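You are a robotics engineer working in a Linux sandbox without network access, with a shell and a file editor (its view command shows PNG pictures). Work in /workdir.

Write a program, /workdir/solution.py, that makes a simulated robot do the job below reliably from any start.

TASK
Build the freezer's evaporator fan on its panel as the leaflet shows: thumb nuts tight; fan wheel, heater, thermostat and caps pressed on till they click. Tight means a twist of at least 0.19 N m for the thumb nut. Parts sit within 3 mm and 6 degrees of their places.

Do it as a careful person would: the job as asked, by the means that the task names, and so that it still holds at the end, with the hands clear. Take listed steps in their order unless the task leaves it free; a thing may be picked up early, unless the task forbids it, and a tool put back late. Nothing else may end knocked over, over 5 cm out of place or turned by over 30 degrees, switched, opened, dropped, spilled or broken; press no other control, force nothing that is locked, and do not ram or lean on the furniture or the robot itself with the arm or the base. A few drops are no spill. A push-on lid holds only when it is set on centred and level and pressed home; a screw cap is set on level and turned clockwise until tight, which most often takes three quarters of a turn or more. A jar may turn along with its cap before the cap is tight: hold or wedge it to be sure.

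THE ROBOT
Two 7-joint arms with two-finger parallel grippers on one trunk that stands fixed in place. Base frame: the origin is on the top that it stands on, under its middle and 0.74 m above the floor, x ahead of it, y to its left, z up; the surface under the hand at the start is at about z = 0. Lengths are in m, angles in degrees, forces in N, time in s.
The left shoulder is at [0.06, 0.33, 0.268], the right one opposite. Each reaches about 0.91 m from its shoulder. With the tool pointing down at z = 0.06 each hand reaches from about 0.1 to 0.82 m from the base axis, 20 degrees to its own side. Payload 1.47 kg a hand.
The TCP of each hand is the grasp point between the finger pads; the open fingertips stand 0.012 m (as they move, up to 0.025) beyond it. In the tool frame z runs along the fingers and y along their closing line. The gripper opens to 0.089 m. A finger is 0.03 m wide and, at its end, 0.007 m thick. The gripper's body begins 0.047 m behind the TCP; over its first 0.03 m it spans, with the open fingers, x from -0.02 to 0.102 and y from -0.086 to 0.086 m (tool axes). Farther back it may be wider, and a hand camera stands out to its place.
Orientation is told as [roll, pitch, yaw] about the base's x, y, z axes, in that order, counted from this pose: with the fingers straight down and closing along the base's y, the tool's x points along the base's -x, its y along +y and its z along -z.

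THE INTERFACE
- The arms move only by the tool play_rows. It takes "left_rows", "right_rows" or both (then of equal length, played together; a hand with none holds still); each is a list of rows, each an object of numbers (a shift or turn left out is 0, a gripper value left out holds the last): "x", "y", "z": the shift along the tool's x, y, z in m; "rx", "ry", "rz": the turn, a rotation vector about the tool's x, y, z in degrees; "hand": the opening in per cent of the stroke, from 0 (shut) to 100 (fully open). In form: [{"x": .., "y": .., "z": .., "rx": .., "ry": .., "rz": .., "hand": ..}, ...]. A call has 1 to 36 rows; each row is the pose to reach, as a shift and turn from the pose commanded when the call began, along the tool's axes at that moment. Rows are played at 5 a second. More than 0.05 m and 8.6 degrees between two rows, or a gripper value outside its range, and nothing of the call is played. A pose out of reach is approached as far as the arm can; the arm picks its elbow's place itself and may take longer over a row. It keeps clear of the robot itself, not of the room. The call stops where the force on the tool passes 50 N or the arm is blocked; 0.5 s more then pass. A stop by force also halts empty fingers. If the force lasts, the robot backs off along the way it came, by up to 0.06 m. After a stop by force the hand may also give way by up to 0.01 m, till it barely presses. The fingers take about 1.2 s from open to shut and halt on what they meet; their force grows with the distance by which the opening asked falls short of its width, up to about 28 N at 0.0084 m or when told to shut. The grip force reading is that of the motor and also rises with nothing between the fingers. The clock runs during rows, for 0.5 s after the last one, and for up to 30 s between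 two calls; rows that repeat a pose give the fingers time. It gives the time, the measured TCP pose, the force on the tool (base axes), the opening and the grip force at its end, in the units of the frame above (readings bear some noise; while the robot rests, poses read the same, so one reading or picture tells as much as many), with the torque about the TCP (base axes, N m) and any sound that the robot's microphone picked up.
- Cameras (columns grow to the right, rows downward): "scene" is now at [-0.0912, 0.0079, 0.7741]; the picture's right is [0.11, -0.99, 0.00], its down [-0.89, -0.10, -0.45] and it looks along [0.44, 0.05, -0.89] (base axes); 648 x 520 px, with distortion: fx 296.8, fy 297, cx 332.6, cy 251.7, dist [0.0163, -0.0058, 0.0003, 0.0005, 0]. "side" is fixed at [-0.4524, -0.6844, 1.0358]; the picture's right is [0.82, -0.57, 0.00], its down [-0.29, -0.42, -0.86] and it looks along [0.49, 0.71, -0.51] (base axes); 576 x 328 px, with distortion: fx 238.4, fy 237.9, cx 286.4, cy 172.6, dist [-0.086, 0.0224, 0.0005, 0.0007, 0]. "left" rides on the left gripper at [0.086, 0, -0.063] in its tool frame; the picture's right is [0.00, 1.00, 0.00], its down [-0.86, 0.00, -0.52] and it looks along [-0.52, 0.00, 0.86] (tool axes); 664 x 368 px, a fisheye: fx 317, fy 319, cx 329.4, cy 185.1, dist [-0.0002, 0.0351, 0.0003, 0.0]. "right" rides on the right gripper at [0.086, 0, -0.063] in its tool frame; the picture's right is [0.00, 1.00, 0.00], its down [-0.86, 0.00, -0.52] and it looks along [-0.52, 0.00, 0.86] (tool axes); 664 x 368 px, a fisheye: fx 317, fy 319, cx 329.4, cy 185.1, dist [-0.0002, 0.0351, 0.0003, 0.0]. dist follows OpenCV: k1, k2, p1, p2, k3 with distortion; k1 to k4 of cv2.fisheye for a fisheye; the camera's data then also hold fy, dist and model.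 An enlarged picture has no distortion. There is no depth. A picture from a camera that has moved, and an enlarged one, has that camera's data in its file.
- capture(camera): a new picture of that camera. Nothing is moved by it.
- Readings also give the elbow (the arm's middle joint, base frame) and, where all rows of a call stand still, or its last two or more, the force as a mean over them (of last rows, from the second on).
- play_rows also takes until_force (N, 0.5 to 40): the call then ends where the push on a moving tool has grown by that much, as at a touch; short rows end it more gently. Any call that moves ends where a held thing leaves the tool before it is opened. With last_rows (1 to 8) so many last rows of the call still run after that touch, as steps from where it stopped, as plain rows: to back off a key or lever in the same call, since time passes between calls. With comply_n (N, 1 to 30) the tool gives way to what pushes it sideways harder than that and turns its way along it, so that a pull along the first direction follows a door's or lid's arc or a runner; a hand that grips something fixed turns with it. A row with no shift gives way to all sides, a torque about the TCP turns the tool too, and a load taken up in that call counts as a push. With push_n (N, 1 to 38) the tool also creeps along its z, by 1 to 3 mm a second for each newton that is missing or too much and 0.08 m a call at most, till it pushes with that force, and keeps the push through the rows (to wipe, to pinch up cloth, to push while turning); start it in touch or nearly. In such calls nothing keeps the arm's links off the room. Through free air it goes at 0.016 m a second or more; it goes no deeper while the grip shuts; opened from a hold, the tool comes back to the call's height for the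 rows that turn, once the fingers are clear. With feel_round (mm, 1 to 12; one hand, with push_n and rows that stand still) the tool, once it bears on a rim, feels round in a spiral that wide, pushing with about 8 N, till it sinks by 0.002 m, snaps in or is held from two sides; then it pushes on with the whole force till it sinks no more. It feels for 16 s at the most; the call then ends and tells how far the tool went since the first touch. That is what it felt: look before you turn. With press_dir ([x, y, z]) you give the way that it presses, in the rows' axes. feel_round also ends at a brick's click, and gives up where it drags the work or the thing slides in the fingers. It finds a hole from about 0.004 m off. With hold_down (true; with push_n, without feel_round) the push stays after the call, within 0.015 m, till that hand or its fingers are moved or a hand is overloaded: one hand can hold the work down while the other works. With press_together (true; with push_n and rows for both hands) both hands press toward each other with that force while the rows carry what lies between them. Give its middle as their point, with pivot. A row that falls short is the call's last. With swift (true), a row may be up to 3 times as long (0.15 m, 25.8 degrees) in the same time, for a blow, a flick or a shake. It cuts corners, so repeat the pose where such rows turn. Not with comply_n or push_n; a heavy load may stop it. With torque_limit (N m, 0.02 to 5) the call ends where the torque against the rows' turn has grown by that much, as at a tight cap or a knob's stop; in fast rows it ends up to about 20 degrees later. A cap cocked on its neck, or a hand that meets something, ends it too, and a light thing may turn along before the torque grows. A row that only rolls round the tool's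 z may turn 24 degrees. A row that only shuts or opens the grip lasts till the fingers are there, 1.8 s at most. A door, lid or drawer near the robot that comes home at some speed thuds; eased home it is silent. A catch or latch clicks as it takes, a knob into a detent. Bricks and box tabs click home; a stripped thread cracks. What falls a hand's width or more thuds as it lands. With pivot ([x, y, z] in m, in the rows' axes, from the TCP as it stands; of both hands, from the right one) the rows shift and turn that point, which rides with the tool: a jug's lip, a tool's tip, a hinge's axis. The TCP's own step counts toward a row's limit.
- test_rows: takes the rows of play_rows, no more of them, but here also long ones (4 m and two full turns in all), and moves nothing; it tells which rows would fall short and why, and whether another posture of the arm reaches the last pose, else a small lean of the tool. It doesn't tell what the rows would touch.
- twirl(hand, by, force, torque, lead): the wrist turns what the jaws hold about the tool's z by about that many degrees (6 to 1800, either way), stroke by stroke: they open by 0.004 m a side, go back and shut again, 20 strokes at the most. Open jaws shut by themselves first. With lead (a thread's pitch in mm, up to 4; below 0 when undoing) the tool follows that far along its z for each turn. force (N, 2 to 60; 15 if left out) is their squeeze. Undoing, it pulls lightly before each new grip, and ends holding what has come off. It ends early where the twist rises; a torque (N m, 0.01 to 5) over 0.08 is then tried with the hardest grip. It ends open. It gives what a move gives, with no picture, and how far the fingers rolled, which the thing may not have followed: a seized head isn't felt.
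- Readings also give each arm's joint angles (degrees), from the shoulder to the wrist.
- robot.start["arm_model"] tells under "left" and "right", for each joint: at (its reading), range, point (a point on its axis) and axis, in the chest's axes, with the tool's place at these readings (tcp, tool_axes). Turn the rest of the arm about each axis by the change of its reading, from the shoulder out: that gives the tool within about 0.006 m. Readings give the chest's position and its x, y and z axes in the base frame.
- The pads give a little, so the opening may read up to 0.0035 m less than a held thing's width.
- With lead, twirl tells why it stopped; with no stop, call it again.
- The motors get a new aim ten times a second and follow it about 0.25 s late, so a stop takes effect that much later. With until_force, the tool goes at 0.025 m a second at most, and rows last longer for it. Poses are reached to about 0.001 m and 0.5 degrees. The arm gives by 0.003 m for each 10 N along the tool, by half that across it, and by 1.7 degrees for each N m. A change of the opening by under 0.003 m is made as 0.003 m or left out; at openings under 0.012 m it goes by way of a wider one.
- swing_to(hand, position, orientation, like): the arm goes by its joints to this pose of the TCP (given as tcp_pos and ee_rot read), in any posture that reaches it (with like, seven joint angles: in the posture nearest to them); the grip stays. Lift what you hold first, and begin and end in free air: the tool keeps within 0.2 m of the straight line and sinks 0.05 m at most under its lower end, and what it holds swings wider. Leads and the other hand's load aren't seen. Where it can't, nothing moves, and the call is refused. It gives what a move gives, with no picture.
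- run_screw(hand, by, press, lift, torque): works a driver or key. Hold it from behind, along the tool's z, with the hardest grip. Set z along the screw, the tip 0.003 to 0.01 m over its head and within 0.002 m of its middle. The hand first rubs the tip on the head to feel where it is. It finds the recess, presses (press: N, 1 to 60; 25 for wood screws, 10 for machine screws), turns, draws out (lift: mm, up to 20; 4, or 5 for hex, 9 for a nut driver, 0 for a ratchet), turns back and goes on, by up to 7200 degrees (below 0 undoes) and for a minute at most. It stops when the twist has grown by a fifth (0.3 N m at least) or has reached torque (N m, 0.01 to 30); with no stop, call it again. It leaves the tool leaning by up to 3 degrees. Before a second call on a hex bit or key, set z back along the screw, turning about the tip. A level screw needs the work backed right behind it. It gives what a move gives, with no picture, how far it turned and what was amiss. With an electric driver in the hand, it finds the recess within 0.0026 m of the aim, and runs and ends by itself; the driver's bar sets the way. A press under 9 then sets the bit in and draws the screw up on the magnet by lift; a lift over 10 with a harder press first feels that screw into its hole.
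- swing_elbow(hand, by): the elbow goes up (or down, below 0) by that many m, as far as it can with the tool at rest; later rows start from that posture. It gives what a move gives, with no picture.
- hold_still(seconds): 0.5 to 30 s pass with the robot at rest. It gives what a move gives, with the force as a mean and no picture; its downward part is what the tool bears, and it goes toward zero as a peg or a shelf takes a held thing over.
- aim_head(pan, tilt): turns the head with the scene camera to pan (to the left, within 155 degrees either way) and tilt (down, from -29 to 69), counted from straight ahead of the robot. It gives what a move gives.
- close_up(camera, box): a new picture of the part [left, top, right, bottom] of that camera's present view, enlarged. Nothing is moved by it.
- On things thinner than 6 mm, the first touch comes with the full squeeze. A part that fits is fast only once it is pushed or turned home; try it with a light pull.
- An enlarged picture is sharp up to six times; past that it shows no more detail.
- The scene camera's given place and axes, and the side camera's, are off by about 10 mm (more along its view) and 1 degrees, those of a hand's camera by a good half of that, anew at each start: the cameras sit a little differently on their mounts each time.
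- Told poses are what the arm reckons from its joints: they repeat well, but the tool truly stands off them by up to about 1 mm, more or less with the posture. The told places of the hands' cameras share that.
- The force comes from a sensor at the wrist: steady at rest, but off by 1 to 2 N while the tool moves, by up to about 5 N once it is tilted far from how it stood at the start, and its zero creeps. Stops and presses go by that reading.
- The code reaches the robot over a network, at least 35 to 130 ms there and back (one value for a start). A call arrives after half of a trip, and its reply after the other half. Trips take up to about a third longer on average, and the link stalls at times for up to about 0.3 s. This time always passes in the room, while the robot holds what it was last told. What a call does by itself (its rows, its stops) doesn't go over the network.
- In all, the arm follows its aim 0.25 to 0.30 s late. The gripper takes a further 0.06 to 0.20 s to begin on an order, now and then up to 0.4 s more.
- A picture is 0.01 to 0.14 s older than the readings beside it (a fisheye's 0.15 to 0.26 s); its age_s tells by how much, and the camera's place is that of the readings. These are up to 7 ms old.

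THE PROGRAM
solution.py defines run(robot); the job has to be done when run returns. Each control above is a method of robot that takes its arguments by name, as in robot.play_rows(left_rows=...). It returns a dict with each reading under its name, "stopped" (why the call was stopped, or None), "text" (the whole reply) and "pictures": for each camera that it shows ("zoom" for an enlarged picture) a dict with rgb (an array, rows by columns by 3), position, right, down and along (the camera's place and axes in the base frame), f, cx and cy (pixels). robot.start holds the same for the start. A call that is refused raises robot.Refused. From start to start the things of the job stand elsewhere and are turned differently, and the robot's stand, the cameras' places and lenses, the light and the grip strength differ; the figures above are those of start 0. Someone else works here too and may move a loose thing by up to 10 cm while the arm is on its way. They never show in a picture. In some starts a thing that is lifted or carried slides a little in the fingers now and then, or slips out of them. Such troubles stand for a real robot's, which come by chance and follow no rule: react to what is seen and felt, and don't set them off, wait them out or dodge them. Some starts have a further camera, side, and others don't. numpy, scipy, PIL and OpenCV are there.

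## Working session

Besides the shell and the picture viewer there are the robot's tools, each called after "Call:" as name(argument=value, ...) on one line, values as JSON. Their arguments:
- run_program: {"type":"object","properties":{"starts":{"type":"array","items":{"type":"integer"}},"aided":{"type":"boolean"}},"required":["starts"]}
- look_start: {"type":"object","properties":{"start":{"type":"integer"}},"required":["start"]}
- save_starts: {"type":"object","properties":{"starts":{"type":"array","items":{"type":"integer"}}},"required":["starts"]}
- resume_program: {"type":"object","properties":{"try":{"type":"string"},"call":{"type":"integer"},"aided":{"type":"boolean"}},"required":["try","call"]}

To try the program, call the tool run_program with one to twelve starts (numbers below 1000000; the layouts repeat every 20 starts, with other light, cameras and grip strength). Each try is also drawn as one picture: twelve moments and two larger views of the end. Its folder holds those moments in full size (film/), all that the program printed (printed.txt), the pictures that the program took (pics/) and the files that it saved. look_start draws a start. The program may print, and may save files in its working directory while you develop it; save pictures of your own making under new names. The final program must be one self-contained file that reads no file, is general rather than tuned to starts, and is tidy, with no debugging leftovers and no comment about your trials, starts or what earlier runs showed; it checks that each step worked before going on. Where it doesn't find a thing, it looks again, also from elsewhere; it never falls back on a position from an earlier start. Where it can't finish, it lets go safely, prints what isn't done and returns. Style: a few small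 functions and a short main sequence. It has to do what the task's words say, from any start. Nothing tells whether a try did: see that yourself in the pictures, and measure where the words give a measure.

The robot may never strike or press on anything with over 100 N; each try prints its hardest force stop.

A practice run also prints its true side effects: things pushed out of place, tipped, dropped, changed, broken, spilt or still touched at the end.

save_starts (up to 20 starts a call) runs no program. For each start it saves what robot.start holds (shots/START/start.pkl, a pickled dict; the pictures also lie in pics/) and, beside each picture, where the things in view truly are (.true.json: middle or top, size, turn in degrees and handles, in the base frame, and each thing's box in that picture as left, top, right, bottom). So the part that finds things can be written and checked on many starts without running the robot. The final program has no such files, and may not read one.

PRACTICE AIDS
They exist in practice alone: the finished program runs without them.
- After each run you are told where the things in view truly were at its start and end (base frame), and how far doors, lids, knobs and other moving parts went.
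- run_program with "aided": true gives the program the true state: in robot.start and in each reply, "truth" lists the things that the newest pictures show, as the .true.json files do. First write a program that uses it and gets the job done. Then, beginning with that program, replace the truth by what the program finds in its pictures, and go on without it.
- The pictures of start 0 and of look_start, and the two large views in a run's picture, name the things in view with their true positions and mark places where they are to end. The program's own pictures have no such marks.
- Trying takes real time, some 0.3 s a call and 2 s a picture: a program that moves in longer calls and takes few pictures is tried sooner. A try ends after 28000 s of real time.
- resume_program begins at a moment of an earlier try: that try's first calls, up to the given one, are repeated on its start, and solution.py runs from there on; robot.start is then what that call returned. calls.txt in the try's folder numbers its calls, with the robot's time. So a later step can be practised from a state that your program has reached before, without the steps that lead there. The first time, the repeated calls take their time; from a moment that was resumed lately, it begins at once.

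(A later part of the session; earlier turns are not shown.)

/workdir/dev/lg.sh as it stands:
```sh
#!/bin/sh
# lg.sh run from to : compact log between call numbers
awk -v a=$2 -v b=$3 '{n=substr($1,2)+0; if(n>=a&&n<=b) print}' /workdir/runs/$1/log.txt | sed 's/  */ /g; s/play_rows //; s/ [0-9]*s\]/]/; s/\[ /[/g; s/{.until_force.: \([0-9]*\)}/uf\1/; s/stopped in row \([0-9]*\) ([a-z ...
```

Call:
run_program(starts=[10,11,12,13,14,15,16,17], aided=true)

```text
start 10: the program ran to its end; ended at 3180 s after 1246 calls; force stops 0; side effects: none; picture: runs/044_start10/film.png
truly, at the start (base frame, m): fan panel middle [0.335, 0.023, 0.073], turned -86.0 degrees; motor bush middle [0.367, 0.425, 0.011], turned -83.0 degrees; motor bush middle [0.374, 0.368, 0.011], turned -83.0 degrees; fan motor middle [0.419, 0.288, 0.053], turned -83.0 degrees; long spacer middle [0.426, 0.435, 0.032], turned -83.0 degrees; long spacer middle [0.433, 0.38, 0.032], turned -83.0 degrees; motor strap middle [0.273, 0.295, 0.009], turned -83.0 degrees; fan guard middle [0.426, -0.24, 0.012], turned -90.0 degrees; red grommet middle [0.305, -0.384, 0.01], turned -23.0 degrees; red grommet middle [0.408, -0.342, 0.01], turned 29.0 degrees; red grommet middle [0.234, -0.321, 0.01], turned -93.0 degrees; red grommet middle [0.356, -0.341, 0.01], turned -142.0 degrees; thumb nut middle [0.31, 0.415, 0.011], turned -83.0 degrees; thumb nut middle [0.254, 0.408, 0.011], turned -83.0 degrees; evaporator fan wheel middle [0.27, -0.214, 0.019], turned -90.0 degrees; push cap middle [0.323, 0.331, 0.014], turned -83.0 degrees
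truly, at the end (base frame, m): fan panel middle [0.335, 0.023, 0.073], turned -86.0 degrees; motor bush middle [0.332, 0.078, 0.061], turned 120.0 degrees; motor bush middle [0.332, 0.078, 0.019], turned -10.0 degrees; fan motor middle [0.346, 0.078, 0.063], turned -88.0 degrees; long spacer middle [0.328, 0.123, 0.04], turned -49.0 degrees; long spacer middle [0.335, 0.031, 0.04], turned -144.0 degrees; motor strap middle [0.331, 0.077, 0.073], turned 94.0 degrees; fan guard middle [0.332, 0.077, 0.136], turned 5.0 degrees; red grommet middle [0.272, 0.009, 0.122], turned 32.0 degrees; red grommet middle [0.263, 0.137, 0.122], turned 162.0 degrees; red grommet middle [0.382, 0.018, 0.018], turned -157.0 degrees; thumb nut middle [0.327, 0.123, 0.084], turned -141.0 degrees; thumb nut middle [0.334, 0.032, 0.084], turned -15.0 degrees; evaporator fan wheel middle [0.332, 0.078, 0.108], turned -87.0 degrees; push cap middle [0.39, 0.146, 0.142], turned 12.0 degrees; push cap middle [0.272, 0.009, 0.142], turned -138.0 degrees
DROPS {0: 'path', 6: 'over', 9: 'path', 12: 'path', 15: 'high'}
[42] spacer: the part slipped out of the fingers
[253] thumb nut: the part slipped out of the fingers
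[402] thermostat: the part slipped out of the fingers
[519] grommet: the part slipped out of the fingers
[534] grommet: the part is not on its seat
[559] grommet: the part slipped out of the fingers
[575] grommet: the part sits askew
[579] grommet: things no longer lie as they did
[593] grommet: the part is not on its seat
[667] grommet: the fingers did not get to the part
[703] grommet: the fingers did not get to the part
[739] grommet: the fingers did not get to the part
[774] grommet: the fingers did not get to the part
[795] grommet: the fingers did not get to the part
[831] grommet: the fingers did not get to the part
[867] grommet: the fingers did not get to the part
[902] grommet: the fingers did not get to the part
[923] grommet: the fingers did not get to the part
[959] grommet: the fingers did not get to the part
[995] grommet: the fingers did not get to the part
[1030] grommet: the fingers did not get to the part
[1051] grommet: the fingers did not get to the part
[1081] grommet: things no longer lie as they did
[1087] grommet: the part is not where it was
[1088] FAILED 14 the grommet could not be put on
[1111] guard: the part slipped out of the fingers
[1245] The fan is built.

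start 11: the program ran to its end; ended at 2899 s after 1025 calls; force stops 1, the hardest at 50 N; side effects: none; picture: runs/044_start11/film.png
truly, at the start (base frame, m): fan panel middle [0.24, 0.032, 0.073], turned -34.0 degrees; motor bush middle [0.318, 0.441, 0.011], turned -83.0 degrees; motor bush middle [0.325, 0.384, 0.011], turned -83.0 degrees; fan motor middle [0.369, 0.304, 0.053], turned -83.0 degrees; long spacer middle [0.377, 0.451, 0.032], turned -83.0 degrees; long spacer middle [0.384, 0.396, 0.032], turned -83.0 degrees; motor strap middle [0.223, 0.311, 0.009], turned -83.0 degrees; fan guard middle [0.426, -0.24, 0.012], turned -90.0 degrees; red grommet middle [0.311, -0.298, 0.01], turned -90.0 degrees; red grommet middle [0.422, -0.337, 0.01], turned 38.0 degrees; red grommet middle [0.259, -0.399, 0.01], turned -41.0 degrees; red grommet middle [0.251, -0.294, 0.01], turned 154.0 degrees; thumb nut middle [0.261, 0.432, 0.011], turned -83.0 degrees; thumb nut middle [0.205, 0.425, 0.011], turned -83.0 degrees; evaporator fan wheel middle [0.27, -0.214, 0.019], turned -90.0 degrees; push cap middle [0.274, 0.348, 0.014], turned -83.0 degrees
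truly, at the end (base frame, m): fan panel middle [0.24, 0.032, 0.073], turned -34.0 degrees; motor bush middle [0.195, 0.063, 0.061], turned 173.0 degrees; motor bush middle [0.195, 0.063, 0.019], turned -95.0 degrees; fan motor middle [0.202, 0.075, 0.063], turned -34.0 degrees; long spacer middle [0.233, 0.037, 0.04], turned 72.0 degrees; long spacer middle [0.157, 0.088, 0.04], turned 162.0 degrees; motor strap middle [0.194, 0.062, 0.073], turned -34.0 degrees; fan guard middle [0.195, 0.063, 0.136], turned -124.0 degrees; red grommet middle [0.239, -0.054, 0.018], turned -21.0 degrees; red grommet middle [0.105, 0.045, 0.122], turned -166.0 degrees; red grommet middle [0.211, -0.026, 0.122], turned 15.0 degrees; red grommet middle [0.178, 0.151, 0.122], turned 32.0 degrees; thumb nut middle [0.232, 0.037, 0.084], turned 109.0 degrees; thumb nut middle [0.156, 0.088, 0.084], turned 164.0 degrees; evaporator fan wheel middle [0.195, 0.063, 0.108], turned 56.0 degrees; push cap middle [0.177, 0.151, 0.142], turned -98.0 degrees
DROPS {1: 'lift', 2: 'high', 8: 'path', 10: 'high', 12: 'path', 15: 'path', 18: 'path'}
[70] spacer: the part slipped out of the fingers
[125] bush: the part slipped out of the fingers
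[361] fan wheel: the part slipped out of the fingers
[448] heater: the part slipped out of the fingers
[518] grommet: the part slipped out of the fingers
[533] grommet: the part is not on its seat
[630] grommet: the fingers did not get to the part
[639] grommet: the fingers did not get to the part
[648] grommet: the fingers did not get to the part
[658] grommet: the fingers did not get to the part
[668] grommet: the fingers did not get to the part
[677] grommet: the fingers did not get to the part
[686] grommet: the fingers did not get to the part
[696] grommet: the fingers did not get to the part
[706] grommet: the fingers did not get to the part
[715] grommet: the fingers did not get to the part
[724] grommet: the fingers did not get to the part
[734] grommet: the fingers did not get to the part
[744] grommet: the fingers did not get to the part
[753] grommet: the fingers did not get to the part
[762] grommet: the fingers did not get to the part
[764] FAILED 14 the grommet could not be put on
[784] guard: the part slipped out of the fingers
[792] guard: the part is not on its seat
[919] cap: the part slipped out of the fingers
[927] cap: the part is not on its seat
[966] cap: things no longer lie as they did
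[976] cap: things no longer lie as they did
[995] cap: things no longer lie as they did
[1004] cap: the arm can't get there
[1007] cap: things no longer lie as they did
[1010] cap: things no longer lie as they did
[1013] cap: things no longer lie as they did
[1025] cap: the arm can't get there
[1025] cap: the arm can't get there
[1025] cap: the arm can't get there
[1025] cap: the arm can't get there
[1025] cap: the arm can't get there
[1025] cap: the arm can't get there
[1025] cap: the arm can't get there
[1025] cap: the arm can't get there
[1025] FAILED 19 the cap could not be put on
[1025] The fan is built.

start 12: the program ran to its end; ended at 3121 s after 969 calls; force stops 0; side effects: guard tray tipped; picture: runs/044_start12/film.png
truly, at the start (base frame, m): fan panel middle [0.295, 0.033, 0.073], turned -87.0 degrees; motor bush middle [0.367, 0.449, 0.011], turned -88.0 degrees; motor bush middle [0.369, 0.391, 0.011], turned -88.0 degrees; fan motor middle [0.405, 0.307, 0.053], turned -88.0 degrees; long spacer middle [0.427, 0.453, 0.032], turned -88.0 degrees; long spacer middle [0.428, 0.398, 0.032], turned -88.0 degrees; motor strap middle [0.26, 0.328, 0.009], turned -88.0 degrees; fan guard middle [0.426, -0.24, 0.012], turned -90.0 degrees; red grommet middle [0.298, -0.38, 0.01], turned -107.0 degrees; red grommet middle [0.346, -0.336, 0.01], turned 57.0 degrees; red grommet middle [0.248, -0.289, 0.01], turned -69.0 degrees; red grommet middle [0.252, -0.345, 0.01], turned -35.0 degrees; thumb nut middle [0.309, 0.445, 0.011], turned -88.0 degrees; thumb nut middle [0.253, 0.443, 0.011], turned -88.0 degrees; evaporator fan wheel middle [0.27, -0.214, 0.019], turned -90.0 degrees; push cap middle [0.314, 0.36, 0.014],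 turned -88.0 degrees
truly, at the end (base frame, m): fan panel middle [0.295, 0.033, 0.073], turned -87.0 degrees; motor bush middle [0.293, 0.089, 0.061], turned 114.0 degrees; motor bush middle [0.292, 0.089, 0.019], turned -156.0 degrees; fan motor middle [0.306, 0.089, 0.063], turned -88.0 degrees; long spacer middle [0.295, 0.042, 0.04], turned -87.0 degrees; long spacer middle [0.29, 0.135, 0.04], turned -146.0 degrees; motor strap middle [0.292, 0.088, 0.073], turned 93.0 degrees; fan guard middle [0.477, 0.0, 0.058], turned -108.0 degrees; red grommet middle [0.231, 0.021, 0.122], turned 110.0 degrees; red grommet middle [0.225, 0.15, 0.122], turned -176.0 degrees; red grommet middle [0.375, 0.427, 0.01], turned -21.0 degrees; red grommet middle [0.353, 0.155, 0.122], turned -147.0 degrees; thumb nut middle [0.294, 0.042, 0.084], turned 136.0 degrees; thumb nut middle [0.29, 0.134, 0.084], turned 160.0 degrees; evaporator fan wheel middle [0.292, 0.089, 0.108], turned -87.0 degrees; push cap middle [0.314, 0.36, 0.014], turned -89.0 degrees
DROPS {6: 'path', 7: 'path', 9: 'high', 10: 'high', 11: 'high', 13: 'path', 15: 'path', 16: 'high'}
[235] thumb nut: the part slipped out of the fingers
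[298] thumb nut: things no longer lie as they did
[336] thumb nut: the part slipped out of the fingers
[344] thumb nut: the part is not on its seat
[455] thermostat: the part slipped out of the fingers
[493] heater: the part slipped out of the fingers
[533] grommet: the part slipped out of the fingers
[617] grommet: the part slipped out of the fingers
[632] grommet: the part is not on its seat
[676] grommet: the fingers did not get to the part
[685] grommet: the fingers did not get to the part
[693] grommet: the part lies otherwise than it seemed
[698] grommet: things no longer lie as they did
[706] grommet: the fingers did not get to the part
[715] grommet: the fingers did not get to the part
[724] grommet: the fingers did not get to the part
[762] grommet: the panel is not where it was
[786] grommet: the panel is not where it was
[810] grommet: the panel is not where it was
[820] grommet: the arm can't get there
[835] grommet: the panel is not where it was
[859] grommet: the panel is not where it was
[883] grommet: the panel is not where it was
[893] FAILED 14 the grommet could not be put on
[897] guard: things no longer lie as they did
[968] FAILED 15 no guard was found
[968] Stopped: no guard was found. Not put on: guard, cap, cap, cap, cap

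start 13: the program ran to its end; ended at 2172 s after 797 calls; force stops 0; side effects: none; picture: runs/044_start13/film.png
truly, at the start (base frame, m): fan panel middle [0.346, 0.053, 0.073], turned 178.0 degrees; motor bush middle [0.332, 0.443, 0.011], turned -82.0 degrees; motor bush middle [0.339, 0.385, 0.011], turned -82.0 degrees; fan motor middle [0.384, 0.305, 0.053], turned -82.0 degrees; long spacer middle [0.391, 0.453, 0.032], turned -82.0 degrees; long spacer middle [0.398, 0.398, 0.032], turned -82.0 degrees; motor strap middle [0.238, 0.311, 0.009], turned -82.0 degrees; fan guard middle [0.426, -0.24, 0.012], turned -90.0 degrees; red grommet middle [0.311, -0.298, 0.01], turned -90.0 degrees; red grommet middle [0.269, -0.128, 0.006], turned -89.0 degrees; red grommet middle [0.271, -0.298, 0.01], turned -90.0 degrees; red grommet middle [0.271, -0.341, 0.01], turned -90.0 degrees; thumb nut middle [0.275, 0.432, 0.011], turned -82.0 degrees; thumb nut middle [0.219, 0.425, 0.011], turned -82.0 degrees; evaporator fan wheel middle [0.257, -0.214, 0.019], turned -94.0 degrees; push cap middle [0.289, 0.348, 0.014], turned -82.0 degrees
truly, at the end (base frame, m): fan panel middle [0.346, 0.053, 0.073], turned 178.0 degrees; motor bush middle [0.402, 0.052, 0.061], turned 166.0 degrees; motor bush middle [0.402, 0.051, 0.019], turned -76.0 degrees; fan motor middle [0.402, 0.038, 0.063], turned 178.0 degrees; long spacer middle [0.356, 0.052, 0.04], turned -175.0 degrees; long spacer middle [0.447, 0.049, 0.04], turned 176.0 degrees; motor strap middle [0.402, 0.051, 0.073], turned 178.0 degrees; fan guard middle [0.401, 0.05, 0.136], turned -92.0 degrees; red grommet middle [0.335, -0.011, 0.122], turned 150.0 degrees; thumb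 nut middle [0.447, 0.049, 0.084], turned 116.0 degrees; thumb nut middle [0.355, 0.052, 0.084], turned 72.0 degrees; evaporator fan wheel middle [0.402, 0.052, 0.108], turned -92.0 degrees; push cap middle [0.422, 0.093, 0.139], turned -139.0 degrees; push cap middle [0.463, -0.015, 0.142], turned -74.0 degrees; push cap middle [0.339, 0.117, 0.142], turned 35.0 degrees; push cap middle [0.467, 0.113, 0.142], turned 175.0 degrees
DROPS {6: 'high', 15: 'over', 17: 'path'}
[237] thumb nut: the part slipped out of the fingers
[583] guard: the part slipped out of the fingers
[661] cap: the part slipped out of the fingers
[731] cap: the fingers did not get to the part
[742] cap: things no longer lie as they did
[745] cap: things no longer lie as they did
[749] cap: things no longer lie as they did
[753] cap: things no longer lie as they did
[756] cap: things no longer lie as they did
[764] cap: the fingers did not get to the part
[767] cap: the arm can't get there
[770] cap: things no longer lie as they did
[773] cap: things no longer lie as they did
[778] cap: things no longer lie as they did
[789] cap: things no longer lie as they did
[796] cap: the arm can't get there
[796] cap: the arm can't get there
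[796] cap: the arm can't get there
[796] FAILED 19 the cap could not be put on
[796] The fan is built.

start 14: the program ran to its end; ended at 2965 s after 1028 calls; force stops 0; side effects: none; picture: runs/044_start14/film.png
truly, at the start (base frame, m): fan panel middle [0.25, 0.065, 0.073], turned 178.0 degrees; motor bush middle [0.359, 0.415, 0.011], turned -89.0 degrees; motor bush middle [0.361, 0.357, 0.011], turned -89.0 degrees; fan motor middle [0.397, 0.273, 0.053], turned -89.0 degrees; long spacer middle [0.419, 0.419, 0.032], turned -89.0 degrees; long spacer middle [0.42, 0.364, 0.032], turned -89.0 degrees; motor strap middle [0.252, 0.294, 0.009], turned -89.0 degrees; fan guard middle [0.426, -0.24, 0.012], turned -90.0 degrees; red grommet middle [0.251, -0.307, 0.01], turned -66.0 degrees; red grommet middle [0.36, -0.119, 0.006], turned -148.0 degrees; red grommet middle [0.238, -0.347, 0.01], turned 108.0 degrees; red grommet middle [0.408, -0.139, 0.006], turned 63.0 degrees; thumb nut middle [0.301, 0.411, 0.011], turned -89.0 degrees; thumb nut middle [0.245, 0.409, 0.011], turned -89.0 degrees; evaporator fan wheel middle [0.27, -0.214, 0.019], turned -90.0 degrees; push cap middle [0.306, 0.326, 0.014], turned -89.0 degrees
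truly, at the end (base frame, m): fan panel middle [0.25, 0.065, 0.073], turned 178.0 degrees; motor bush middle [0.306, 0.065, 0.061], turned 164.0 degrees; motor bush middle [0.305, 0.064, 0.019], turned -110.0 degrees; fan motor middle [0.305, 0.051, 0.063], turned 178.0 degrees; long spacer middle [0.259, 0.064, 0.04], turned -170.0 degrees; long spacer middle [0.351, 0.062, 0.04], turned -180.0 degrees; motor strap middle [0.306, 0.063, 0.073], turned -2.0 degrees; fan guard middle [0.305, 0.063, 0.136], turned -92.0 degrees; red grommet middle [0.367, -0.002, 0.122], turned 104.0 degrees; red grommet middle [0.243, 0.129, 0.122], turned -130.0 degrees; red grommet middle [0.371, 0.126, 0.122], turned -52.0 degrees; red grommet middle [0.24, 0.002, 0.122], turned -44.0 degrees; thumb nut middle [0.351, 0.062, 0.084], turned 155.0 degrees; thumb nut middle [0.259, 0.065, 0.084], turned -66.0 degrees; evaporator fan wheel middle [0.306, 0.065, 0.108], turned -91.0 degrees; push cap middle [0.371, 0.126, 0.142], turned -15.0 degrees
DROPS {6: 'low', 7: 'lift', 9: 'over', 11: 'path', 16: 'path'}
[193] strap: the part is not where it was
[254] thumb nut: the part slipped out of the fingers
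[304] thumb nut: the part slipped out of the fingers
[421] thermostat: the part slipped out of the fingers
[429] thermostat: the part is not on its seat
[542] grommet: the part slipped out of the fingers
[557] grommet: the part is not on its seat
[608] grommet: things no longer lie as they did
[784] cap: the part slipped out of the fingers
[791] cap: the part is not on its seat
[893] cap: the fingers did not get to the part
[902] cap: the fingers did not get to the part
[911] cap: the fingers did not get to the part
[921] cap: the fingers did not get to the part
[931] cap: the fingers did not get to the part
[940] cap: the fingers did not get to the part
[949] cap: the fingers did not get to the part
[959] cap: the fingers did not get to the part
[969] cap: the fingers did not get to the part
[978] cap: the fingers did not get to the part
[987] cap: the fingers did not get to the part
[997] cap: the fingers did not get to the part
[1007] cap: the fingers did not get to the part
[1016] cap: the fingers did not get to the part
[1025] cap: the fingers did not get to the part
[1027] FAILED 19 the cap could not be put on
[1027] The fan is built.

start 15: the program ran to its end; ended at 2498 s after 995 calls; force stops 0; side effects: none; picture: runs/044_start15/film.png
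truly, at the start (base frame, m): fan panel middle [0.286, -0.011, 0.073], turned 169.0 degrees; motor bush middle [0.367, 0.448, 0.011], turned -99.0 degrees; motor bush middle [0.359, 0.39, 0.011], turned -99.0 degrees; fan motor middle [0.38, 0.301, 0.053], turned -99.0 degrees; long spacer middle [0.427, 0.441, 0.032], turned -99.0 degrees; long spacer middle [0.419, 0.386, 0.032], turned -99.0 degrees; motor strap middle [0.241, 0.347, 0.009], turned -99.0 degrees; fan guard middle [0.426, -0.24, 0.012], turned -90.0 degrees; red grommet middle [0.314, -0.378, 0.01], turned -92.0 degrees; red grommet middle [0.412, -0.35, 0.01], turned 9.0 degrees; red grommet middle [0.271, -0.298, 0.01], turned -90.0 degrees; red grommet middle [0.271, -0.341, 0.01], turned -90.0 degrees; thumb nut middle [0.31, 0.453, 0.011], turned -99.0 degrees; thumb nut middle [0.254, 0.462, 0.011], turned -99.0 degrees; evaporator fan wheel middle [0.27, -0.214, 0.019], turned -90.0 degrees; push cap middle [0.3, 0.369, 0.014], turned -99.0 degrees
truly, at the end (base frame, m): fan panel middle [0.286, -0.011, 0.073], turned 169.0 degrees; motor bush middle [0.341, -0.021, 0.061], turned 151.0 degrees; motor bush middle [0.341, -0.021, 0.019], turned 176.0 degrees; fan motor middle [0.339, -0.034, 0.063], turned 170.0 degrees; long spacer middle [0.296, -0.012, 0.04], turned 161.0 degrees; long spacer middle [0.386, -0.03, 0.04], turned 160.0 degrees; motor strap middle [0.341, -0.021, 0.073], turned 169.0 degrees; fan guard middle [0.34, -0.021, 0.136], turned -101.0 degrees; red grommet middle [0.266, -0.072, 0.122], turned -46.0 degrees; red grommet middle [0.415, 0.03, 0.122], turned 37.0 degrees; red grommet middle [0.392, -0.095, 0.122], turned -1.0 degrees; red grommet middle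 [0.289, 0.054, 0.122], turned 161.0 degrees; thumb nut middle [0.352, 0.453, 0.011], turned -91.0 degrees; thumb nut middle [0.386, -0.029, 0.084], turned -82.0 degrees; evaporator fan wheel middle [0.342, -0.02, 0.108], turned -100.0 degrees; push cap middle [0.392, -0.096, 0.142], turned 151.0 degrees
DROPS {7: 'lift', 10: 'over', 12: 'low', 14: 'lift', 15: 'path', 18: 'lift'}
[342] thumb nut: the part slipped out of the fingers
[350] thumb nut: the part is not where it was
[360] thumb nut: the part is not on its seat
[391] thumb nut: the part lies otherwise than it seemed
[393] thumb nut: the arm can't get there
[399] thumb nut: the part is not where it was
[407] thumb nut: the part is not where it was
[415] thumb nut: the part is not where it was
[425] thumb nut: the part is not on its seat
[434] thumb nut: the arm can't get there
[437] thumb nut: things no longer lie as they did
[440] thumb nut: things no longer lie as they did
[443] thumb nut: things no longer lie as they did
[444] thumb nut: the arm can't get there
[447] thumb nut: things no longer lie as they did
[450] thumb nut: things no longer lie as they did
[453] thumb nut: things no longer lie as they did
[453] FAILED 7 the thumb nut could not be put on
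[527] heater: the fingers did not get to the part
[548] heater: the part slipped out of the fingers
[632] grommet: the part slipped out of the fingers
[728] grommet: the part is not on its seat
[743] grommet: the part is not on its seat
[797] guard: the part slipped out of the fingers
[804] guard: the part is not on its seat
[920] cap: the part slipped out of the fingers
[994] The fan is built.

start 16: the program ran to its end; ended at 1853 s after 850 calls; force stops 0; side effects: none; picture: runs/044_start16/film.png
truly, at the start (base frame, m): fan panel middle [0.314, 0.035, 0.073], turned -177.0 degrees; motor bush middle [0.334, 0.409, 0.011], turned -77.0 degrees; motor bush middle [0.346, 0.352, 0.011], turned -77.0 degrees; fan motor middle [0.398, 0.277, 0.053], turned -77.0 degrees; long spacer middle [0.392, 0.424, 0.032], turned -77.0 degrees; long spacer middle [0.404, 0.37, 0.032], turned -77.0 degrees; motor strap middle [0.252, 0.27, 0.009], turned -77.0 degrees; fan guard middle [0.426, -0.24, 0.012], turned -90.0 degrees; red grommet middle [0.415, -0.335, 0.01], turned 175.0 degrees; red grommet middle [0.357, -0.346, 0.01], turned 57.0 degrees; red grommet middle [0.299, -0.375, 0.01], turned 116.0 degrees; red grommet middle [0.25, -0.349, 0.01], turned 30.0 degrees; thumb nut middle [0.278, 0.393, 0.011], turned -77.0 degrees; thumb nut middle [0.223, 0.381, 0.011], turned -77.0 degrees; evaporator fan wheel middle [0.27, -0.214, 0.019], turned -90.0 degrees; push cap middle [0.299, 0.311, 0.014], turned -77.0 degrees
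truly, at the end (base frame, m): fan panel middle [0.314, 0.035, 0.073], turned -177.0 degrees; motor bush middle [0.369, 0.039, 0.061], turned 151.0 degrees; motor bush middle [0.369, 0.039, 0.019], turned -114.0 degrees; fan motor middle [0.37, 0.025, 0.063], turned -176.0 degrees; long spacer middle [0.323, 0.036, 0.04], turned -165.0 degrees; long spacer middle [0.415, 0.041, 0.04], turned -84.0 degrees; motor strap middle [0.369, 0.039, 0.073], turned -177.0 degrees; fan guard middle [0.368, 0.038, 0.136], turned -87.0 degrees; red grommet middle [0.429, 0.106, 0.122], turned -142.0 degrees; red grommet middle [0.301, 0.099, 0.122], turned 110.0 degrees; red grommet middle [0.309, -0.029, 0.122], turned 163.0 degrees; red grommet middle [0.437, -0.022, 0.122], turned 176.0 degrees; thumb nut middle [0.414, 0.041, 0.084], turned 126.0 degrees; thumb nut middle [0.323, 0.035, 0.084], turned 99.0 degrees; evaporator fan wheel middle [0.369, 0.039, 0.108], turned -86.0 degrees; push cap middle [0.429, 0.106, 0.142], turned -3.0 degrees
DROPS {9: 'high', 10: 'path', 15: 'path', 16: 'path', 19: 'lift'}
[402] thermostat: the part slipped out of the fingers
[438] heater: the part slipped out of the fingers
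[622] guard: the part slipped out of the fingers
[687] cap: the part slipped out of the fingers
[788] cap: the fingers did not get to the part
[806] cap: the part slipped out of the fingers
[815] cap: the fingers did not get to the part
[849] The fan is built.

start 17: the program ran to its end; ended at 2015 s after 930 calls; force stops 0; side effects: none; picture: runs/044_start17/film.png
truly, at the start (base frame, m): fan panel middle [0.27, 0.07, 0.073], turned -152.0 degrees; motor bush middle [0.341, 0.488, 0.011], turned -89.0 degrees; motor bush middle [0.342, 0.43, 0.011], turned -89.0 degrees; fan motor middle [0.377, 0.346, 0.053], turned -89.0 degrees; long spacer middle [0.401, 0.491, 0.032], turned -89.0 degrees; long spacer middle [0.402, 0.436, 0.032], turned -89.0 degrees; motor strap middle [0.233, 0.368, 0.009], turned -89.0 degrees; fan guard middle [0.426, -0.19, 0.012], turned -90.0 degrees; red grommet middle [0.365, -0.301, 0.01], turned -1.0 degrees; red grommet middle [0.33, -0.246, 0.01], turned -76.0 degrees; red grommet middle [0.271, -0.248, 0.01], turned -90.0 degrees; red grommet middle [0.281, -0.278, 0.01], turned 87.0 degrees; thumb nut middle [0.283, 0.484, 0.011], turned -89.0 degrees; thumb nut middle [0.227, 0.483, 0.011], turned -89.0 degrees; evaporator fan wheel middle [0.27, -0.164, 0.019], turned -90.0 degrees; push cap middle [0.288, 0.399, 0.014], turned -89.0 degrees
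truly, at the end (base frame, m): fan panel middle [0.27, 0.07, 0.073], turned -152.0 degrees; motor bush middle [0.32, 0.096, 0.061], turned -172.0 degrees; motor bush middle [0.319, 0.096, 0.019], turned -132.0 degrees; fan motor middle [0.326, 0.084, 0.063], turned -153.0 degrees; long spacer middle [0.278, 0.074, 0.04], turned -154.0 degrees; long spacer middle [0.36, 0.116, 0.04], turned -152.0 degrees; motor strap middle [0.319, 0.095, 0.073], turned -152.0 degrees; fan guard middle [0.319, 0.095, 0.136], turned -63.0 degrees; red grommet middle [0.292, 0.009, 0.122], turned -23.0 degrees; thumb nut middle [0.36, 0.116, 0.084], turned -166.0 degrees; thumb nut middle [0.278, 0.074, 0.084], turned -77.0 degrees; evaporator fan wheel middle [0.32, 0.096, 0.108], turned -153.0 degrees; push cap middle [0.406, 0.068, 0.142], turned -163.0 degrees; push cap middle [0.233, 0.122, 0.142], turned -72.0 degrees; push cap middle [0.292, 0.009, 0.142], turned 88.0 degrees; push cap middle [0.346, 0.181, 0.142], turned 157.0 degrees
DROPS {11: 'path', 15: 'over'}
[442] grommet: the fingers did not get to the part
[466] grommet: the part slipped out of the fingers
[481] grommet: the part is not on its seat
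[513] grommet: the part slipped out of the fingers
[528] grommet: the part is not on its seat
[642] grommet: the fingers did not get to the part
[657] grommet: things no longer lie as they did
[741] guard: the part slipped out of the fingers
[749] guard: the part sits askew
[929] The fan is built.
```

```bash
cd /workdir; sh dev/lg.sh 044_start12 664 765 150 | grep -v "fit \|^.[0-9]*. \[.*gap [0-9.]* $" | cut -c1-150
```

```text
[666] SEATED grommet [-0.08 0.18 0.08 -0.12 -0.12 -0. ] tool [-0.18 0.08 -0.08]
[667] ===== 14 grommet
[668] swing_to [329.9 -230.3 244.5] [0.1, 0.0, -90.3] F [0.2, 0.7, 0.1] gap 22.4 [21 -38 0 147 0 70 -69]
[669] SEEN grommet tilt 90 23@[233. -138. 0.] 22@[236. -139. 0.] 23@[233. -138. 0.] 23@[233. -138. 0.]
[669] TRUTH [231, 21, 122]/0 [225, 149, 122]/0 [231, -139, 7]/90 [353, 155, 122]/0
[670] swing_to [233.4 -128.6 244.8] [0.0, 0.0, -92.9] F [0.0, 0.3, -0.1] gap 22.4 [49 -43 1 150 0 73 -38]
[671] CROWD 283
[672] TRUTH [231, 21, 122]/0 [225, 149, 122]/0 [231, -139, 7]/90 [353, 155, 122]/0
[674] uf8 [232.2 -129.5 67.5] [-0.1, 0.0, -92.9] F [0.1, 0.5, 0.1] gap 25.2 
[675] SEEN grommet tilt 90 168@[232. -139. -0.] 50@[230. -137. 0.]
[676] uf6 [232.3 -129.1 37.3] [-0.2, 0.0, -92.4] F [-0.4, 0.3, 1.1] gap 25.6 r9 TOUCH
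[676] PRINT grommet: the fingers did not get to the part
[678] SEEN grommet tilt 30 15@[232. -139. 0.]
[678] SEEN grommet tilt 90 17@[232. -139. -0.] 12@[230. -139. 0.] 17@[232. -139. -0.] 12@[230. -139. 0.] 18@[232. -139. -0.] 13@[230. -139. 0.]
[678] TRUTH [231, 21, 122]/0 [225, 149, 122]/0 [231, -139, 7]/90 [353, 155, 122]/0
[679] swing_to [237. -139.4 244.9] [-0.1, -0.1, 176.7] F [0.3, 0.4, 0.1] gap 25.2 [45 -44 2 151 1 74 49]
[680] CROWD 453
[681] TRUTH [231, 21, 122]/0 [225, 149, 122]/0 [231, -139, 7]/90 [353, 155, 122]/0
[683] uf8 [236.8 -139.6 66.7] [-0.1, -0.1, 176.8] F [0.2, 0.3, 0.0] gap 21.2 
[684] SEEN grommet tilt 90 144@[232. -139. -0.]
[685] uf6 [237.3 -139.1 38.5] [-0.1, -0.2, 177.3] F [0.4, 0.3, 0.2] gap 21.2 r8 TOUCH
[685] PRINT grommet: the fingers did not get to the part
[687] SEEN grommet tilt 90 24@[232. -139. 0.] 12@[232. -141. 0.] 24@[232. -139. 0.] 12@[232. -141. 0.] 24@[232. -139. 0.] 24@[232. -139. 0.]
[687] TRUTH [231, 21, 122]/0 [225, 149, 122]/0 [231, -139, 7]/90 [353, 155, 122]/0
[688] swing_to [232.3 -129. 244.8] [0.0, -0.2, 86.7] F [0.2, 0.5, 0.0] gap 21.2 [46 -43 3 150 2 73 140]
[689] CROWD 716
[690] TRUTH [231, 21, 122]/0 [225, 149, 122]/0 [231, -139, 7]/90 [353, 155, 122]/0
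[692] uf8 [232.2 -129.3 67.2] [-0.2, 0.1, 84.8] F [0.1, 0.5, 0.1] gap 25.2 
[693] SEEN grommet tilt 60 124@[232. -137. -1.]
[693] SEEN grommet tilt 90 88@[232. -139. -1.]
[693] PRINT grommet: the part lies otherwise than it seemed
[695] swing_to [239.9 -520.3 299.9] [-0.2, -0.2, 180.0] F [0.3, 0.3, -0.3] gap 25.2 [-48 -43 1 141 1 82 -47]
[696] swing_to [231.2 -127.5 244.9] [-0.1, -0.1, 89.6] F [1.3, -0.1, -0.5] gap 22.0 [59 3 11 111 -1 66 -20]
[697] CROWD 688
[698] SEEN grommet tilt 90 17@[231. -139. -0.] 12@[233. -140. 0.] 17@[231. -139. -0.] 12@[233. -140. 0.] 25@[231. -139. -1.]
[698] TRUTH [231, 21, 122]/0 [225, 149, 122]/0 [231, -139, 7]/90 [353, 155, 122]/0
[698] PRINT grommet: things no longer lie as they did
[699] swing_to [239.6 519.9 299.4] [0.2, 0.2, 179.8] F [0.9, -0.1, -0.1] gap 22.0 [-48 -44 1 142 1 82 -48]
[700] swing_to [231.1 -128.8 245.2] [0.0, -0.2, -90.0] F [0.5, 0.3, -0.1] gap 25.2 [49 -43 1 150 0 73 -41]
[701] CROWD 811
[702] TRUTH [231, 21, 122]/0 [225, 149, 122]/0 [231, -139, 7]/90 [353, 155, 122]/0
[704] uf8 [232.5 -129.4 66.9] [0.1, 0.2, -92.1] F [0.3, 0.5, 0.0] gap 25.2 
[705] SEEN grommet tilt 90 159@[232. -139. -0.]
[706] uf6 [232.6 -128.7 37.5] [-0.1, 0.1, -92.1] F [0.2, 0.4, 1.2] gap 25.2 r8 TOUCH
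[706] PRINT grommet: the fingers did not get to the part
[708] SEEN grommet tilt 90 16@[232. -139. -0.] 10@[230. -139. 0.] 16@[232. -139. -0.] 10@[230. -139. 0.] 17@[232. -139. -0.] 10@[230. -139. 0.]
[708] TRUTH [231, 21, 122]/0 [225, 149, 122]/0 [231, -139, 7]/90 [353, 155, 122]/0
[709] swing_to [242.4 -139.4 245.2] [0.1, 0.1, -3.1] F [0.3, 0.4, -0.3] gap 25.2 [47 -43 -1 150 0 73 -130]
[710] CROWD 966
[711] TRUTH [231, 21, 122]/0 [225, 149, 122]/0 [231, -139, 7]/90 [353, 155, 122]/0
[713] uf8 [241.3 -139.9 67.4] [0.0, 0.1, -2.7] F [0.2, 0.3, 0.0] gap 21.2 
[714] SEEN grommet tilt 90 164@[231. -139. -0.]
[715] uf6 [241.7 -139.5 37.3] [0.0, 0.1, -2.7] F [0.1, 0.2, 0.0] gap 21.2 r9 TOUCH
[715] PRINT grommet: the fingers did not get to the part
[717] SEEN grommet tilt 90 26@[231. -139. 0.] 26@[232. -139. -0.] 8@[231. -140. -0.] 26@[231. -139. 0.] 26@[232. -139. -0.]
[717] TRUTH [231, 21, 122]/0 [225, 149, 122]/0 [231, -139, 7]/90 [353, 155, 122]/0
[718] swing_to [231.6 -149.1 244.7] [0.0, 0.1, -92.7] F [0.4, 0.3, -0.1] gap 21.2 [47 -47 0 152 0 75 -41]
[719] CROWD 1093
[720] TRUTH [231, 21, 122]/0 [225, 149, 122]/0 [231, -139, 7]/90 [353, 155, 122]/0
[722] uf8 [231.2 -148.7 67. ] [0.0, 0.0, -92.7] F [0.4, 0.2, 0.1] gap 25.2 
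[723] SEEN grommet tilt 90 171@[232. -139. -1.]
[724] uf6 [231.5 -149. 39.5] [0.0, 0.1, -92.6] F [0.7, -0.2, 1.6] gap 25.6 r8 TOUCH
[724] PRINT grommet: the fingers did not get to the part
[726] SEEN grommet tilt 90 16@[232. -139. 0.] 9@[230. -139. -0.] 16@[232. -139. 0.] 9@[230. -139. -0.] 15@[232. -139. 0.] 9@[230. -139. -0.]
[726] TRUTH [231, 21, 122]/0 [225, 149, 122]/0 [231, -139, 7]/90 [353, 155, 122]/0
[727] swing_to [240. -520.2 300.1] [0.0, -0.1, -180.0] F [0.4, 0.7, -0.1] gap 25.2 [-48 -44 1 141 1 82 -47]
[728] swing_to [242. -139.1 244.6] [0.1, 0.1, 177.3] F [1.2, -0.5, -0.3] gap 22.0 [68 6 1 107 0 67 66]
[729] CROWD 1613
[730] TRUTH [231, 21, 122]/0 [225, 149, 122]/0 [231, -139, 7]/90 [353, 155, 122]/0
[732] uf8 [242.7 -138.6 67.4] [0.1, 0.0, 177.8] F [1.4, -0.1, -0.2] gap 22.0 
[733] SEEN grommet tilt 90 174@[232. -139. -0.]
[734] uf6 [243. -139.2 28.4] [-0.4, -0.1, 177.3] F [1.1, 0.0, 0.5] gap 22.0 r10 TOUCH
[737] uf9 [242.6 -139.2 47.9] [-0.4, -0.1, 177.6] F [1.7, -0.1, -2.4] gap 13.6 
[739] swing_to [388.8 427.6 244.7] [-0.1, 0.0, 178.0] F [1.4, -0.1, -0.2] gap 8.8 [-16 -26 -1 139 0 67 -18] heard: thud
[740] CROWD 0
[742] uf4 [388.8 427.5 28.6] [-0.1, 0.0, 178.0] F [1.2, -0.2, 0.4] gap 8.8 r27 TOUCH
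[746] swing_to [374.9 427.4 245.2] [-0.2, 0.0, 179.7] F [1.3, -0.2, -0.1] gap 18.0 [-17 -28 0 141 0 68 -17]
[747] SEEN grommet tilt 0 26@[380. 254. 4.]
[747] SEEN grommet tilt 30 15@[379. 251. 4.]
[747] SEEN grommet tilt 90 14@[381. 255. 4.] 11@[380. 257. 4.]
[747] TRUTH [231, 21, 122]/0 [225, 150, 122]/0 [381, 254, 10]/0 [353, 155, 122]/0
[748] swing_to [380.3 263.7 244.6] [0.1, 0.0, -90.0] F [1.1, 0.0, -0.1] gap 18.0 [11 -29 1 141 0 68 101]
[749] CROWD 12
[750] TRUTH [231, 21, 122]/0 [225, 150, 122]/0 [381, 254, 10]/0 [353, 155, 122]/0
[752] uf8 [380.4 263.8 71.2] [0.0, -0.1, -90.1] F [1.6, -0.4, -0.2] gap 24.8 
[753] SEEN grommet tilt 0 206@[381. 254. 4.]
[753] SEEN grommet tilt 90 66@[381. 255. 3.]
[754] uf6 [380.8 264. 30.8] [0.0, -0.1, -90.1] F [1.2, -0.4, -0.1] gap 24.8 
[757] uf9 [381.2 264. 50.8] [0.0, -0.1, -90.1] F [1.3, -0.4, -0.2] gap 14.8 
[759] swing_to [367.5 21.5 244.9] [0.4, -0.2, 152.1] F [0.9, -0.3, 0.2] gap 14.8 [42 -7 3 122 1 65 16]
[760] CROWD 9
[762] PRINT grommet: the panel is not where it was
[763] swing_to [384.3 428.2 244.6] [0.3, 0.0, -178.6] F [1.4, -0.6, -0.1] gap 14.8 [-17 -26 0 139 0 67 -16]
[764] CROWD 0
```

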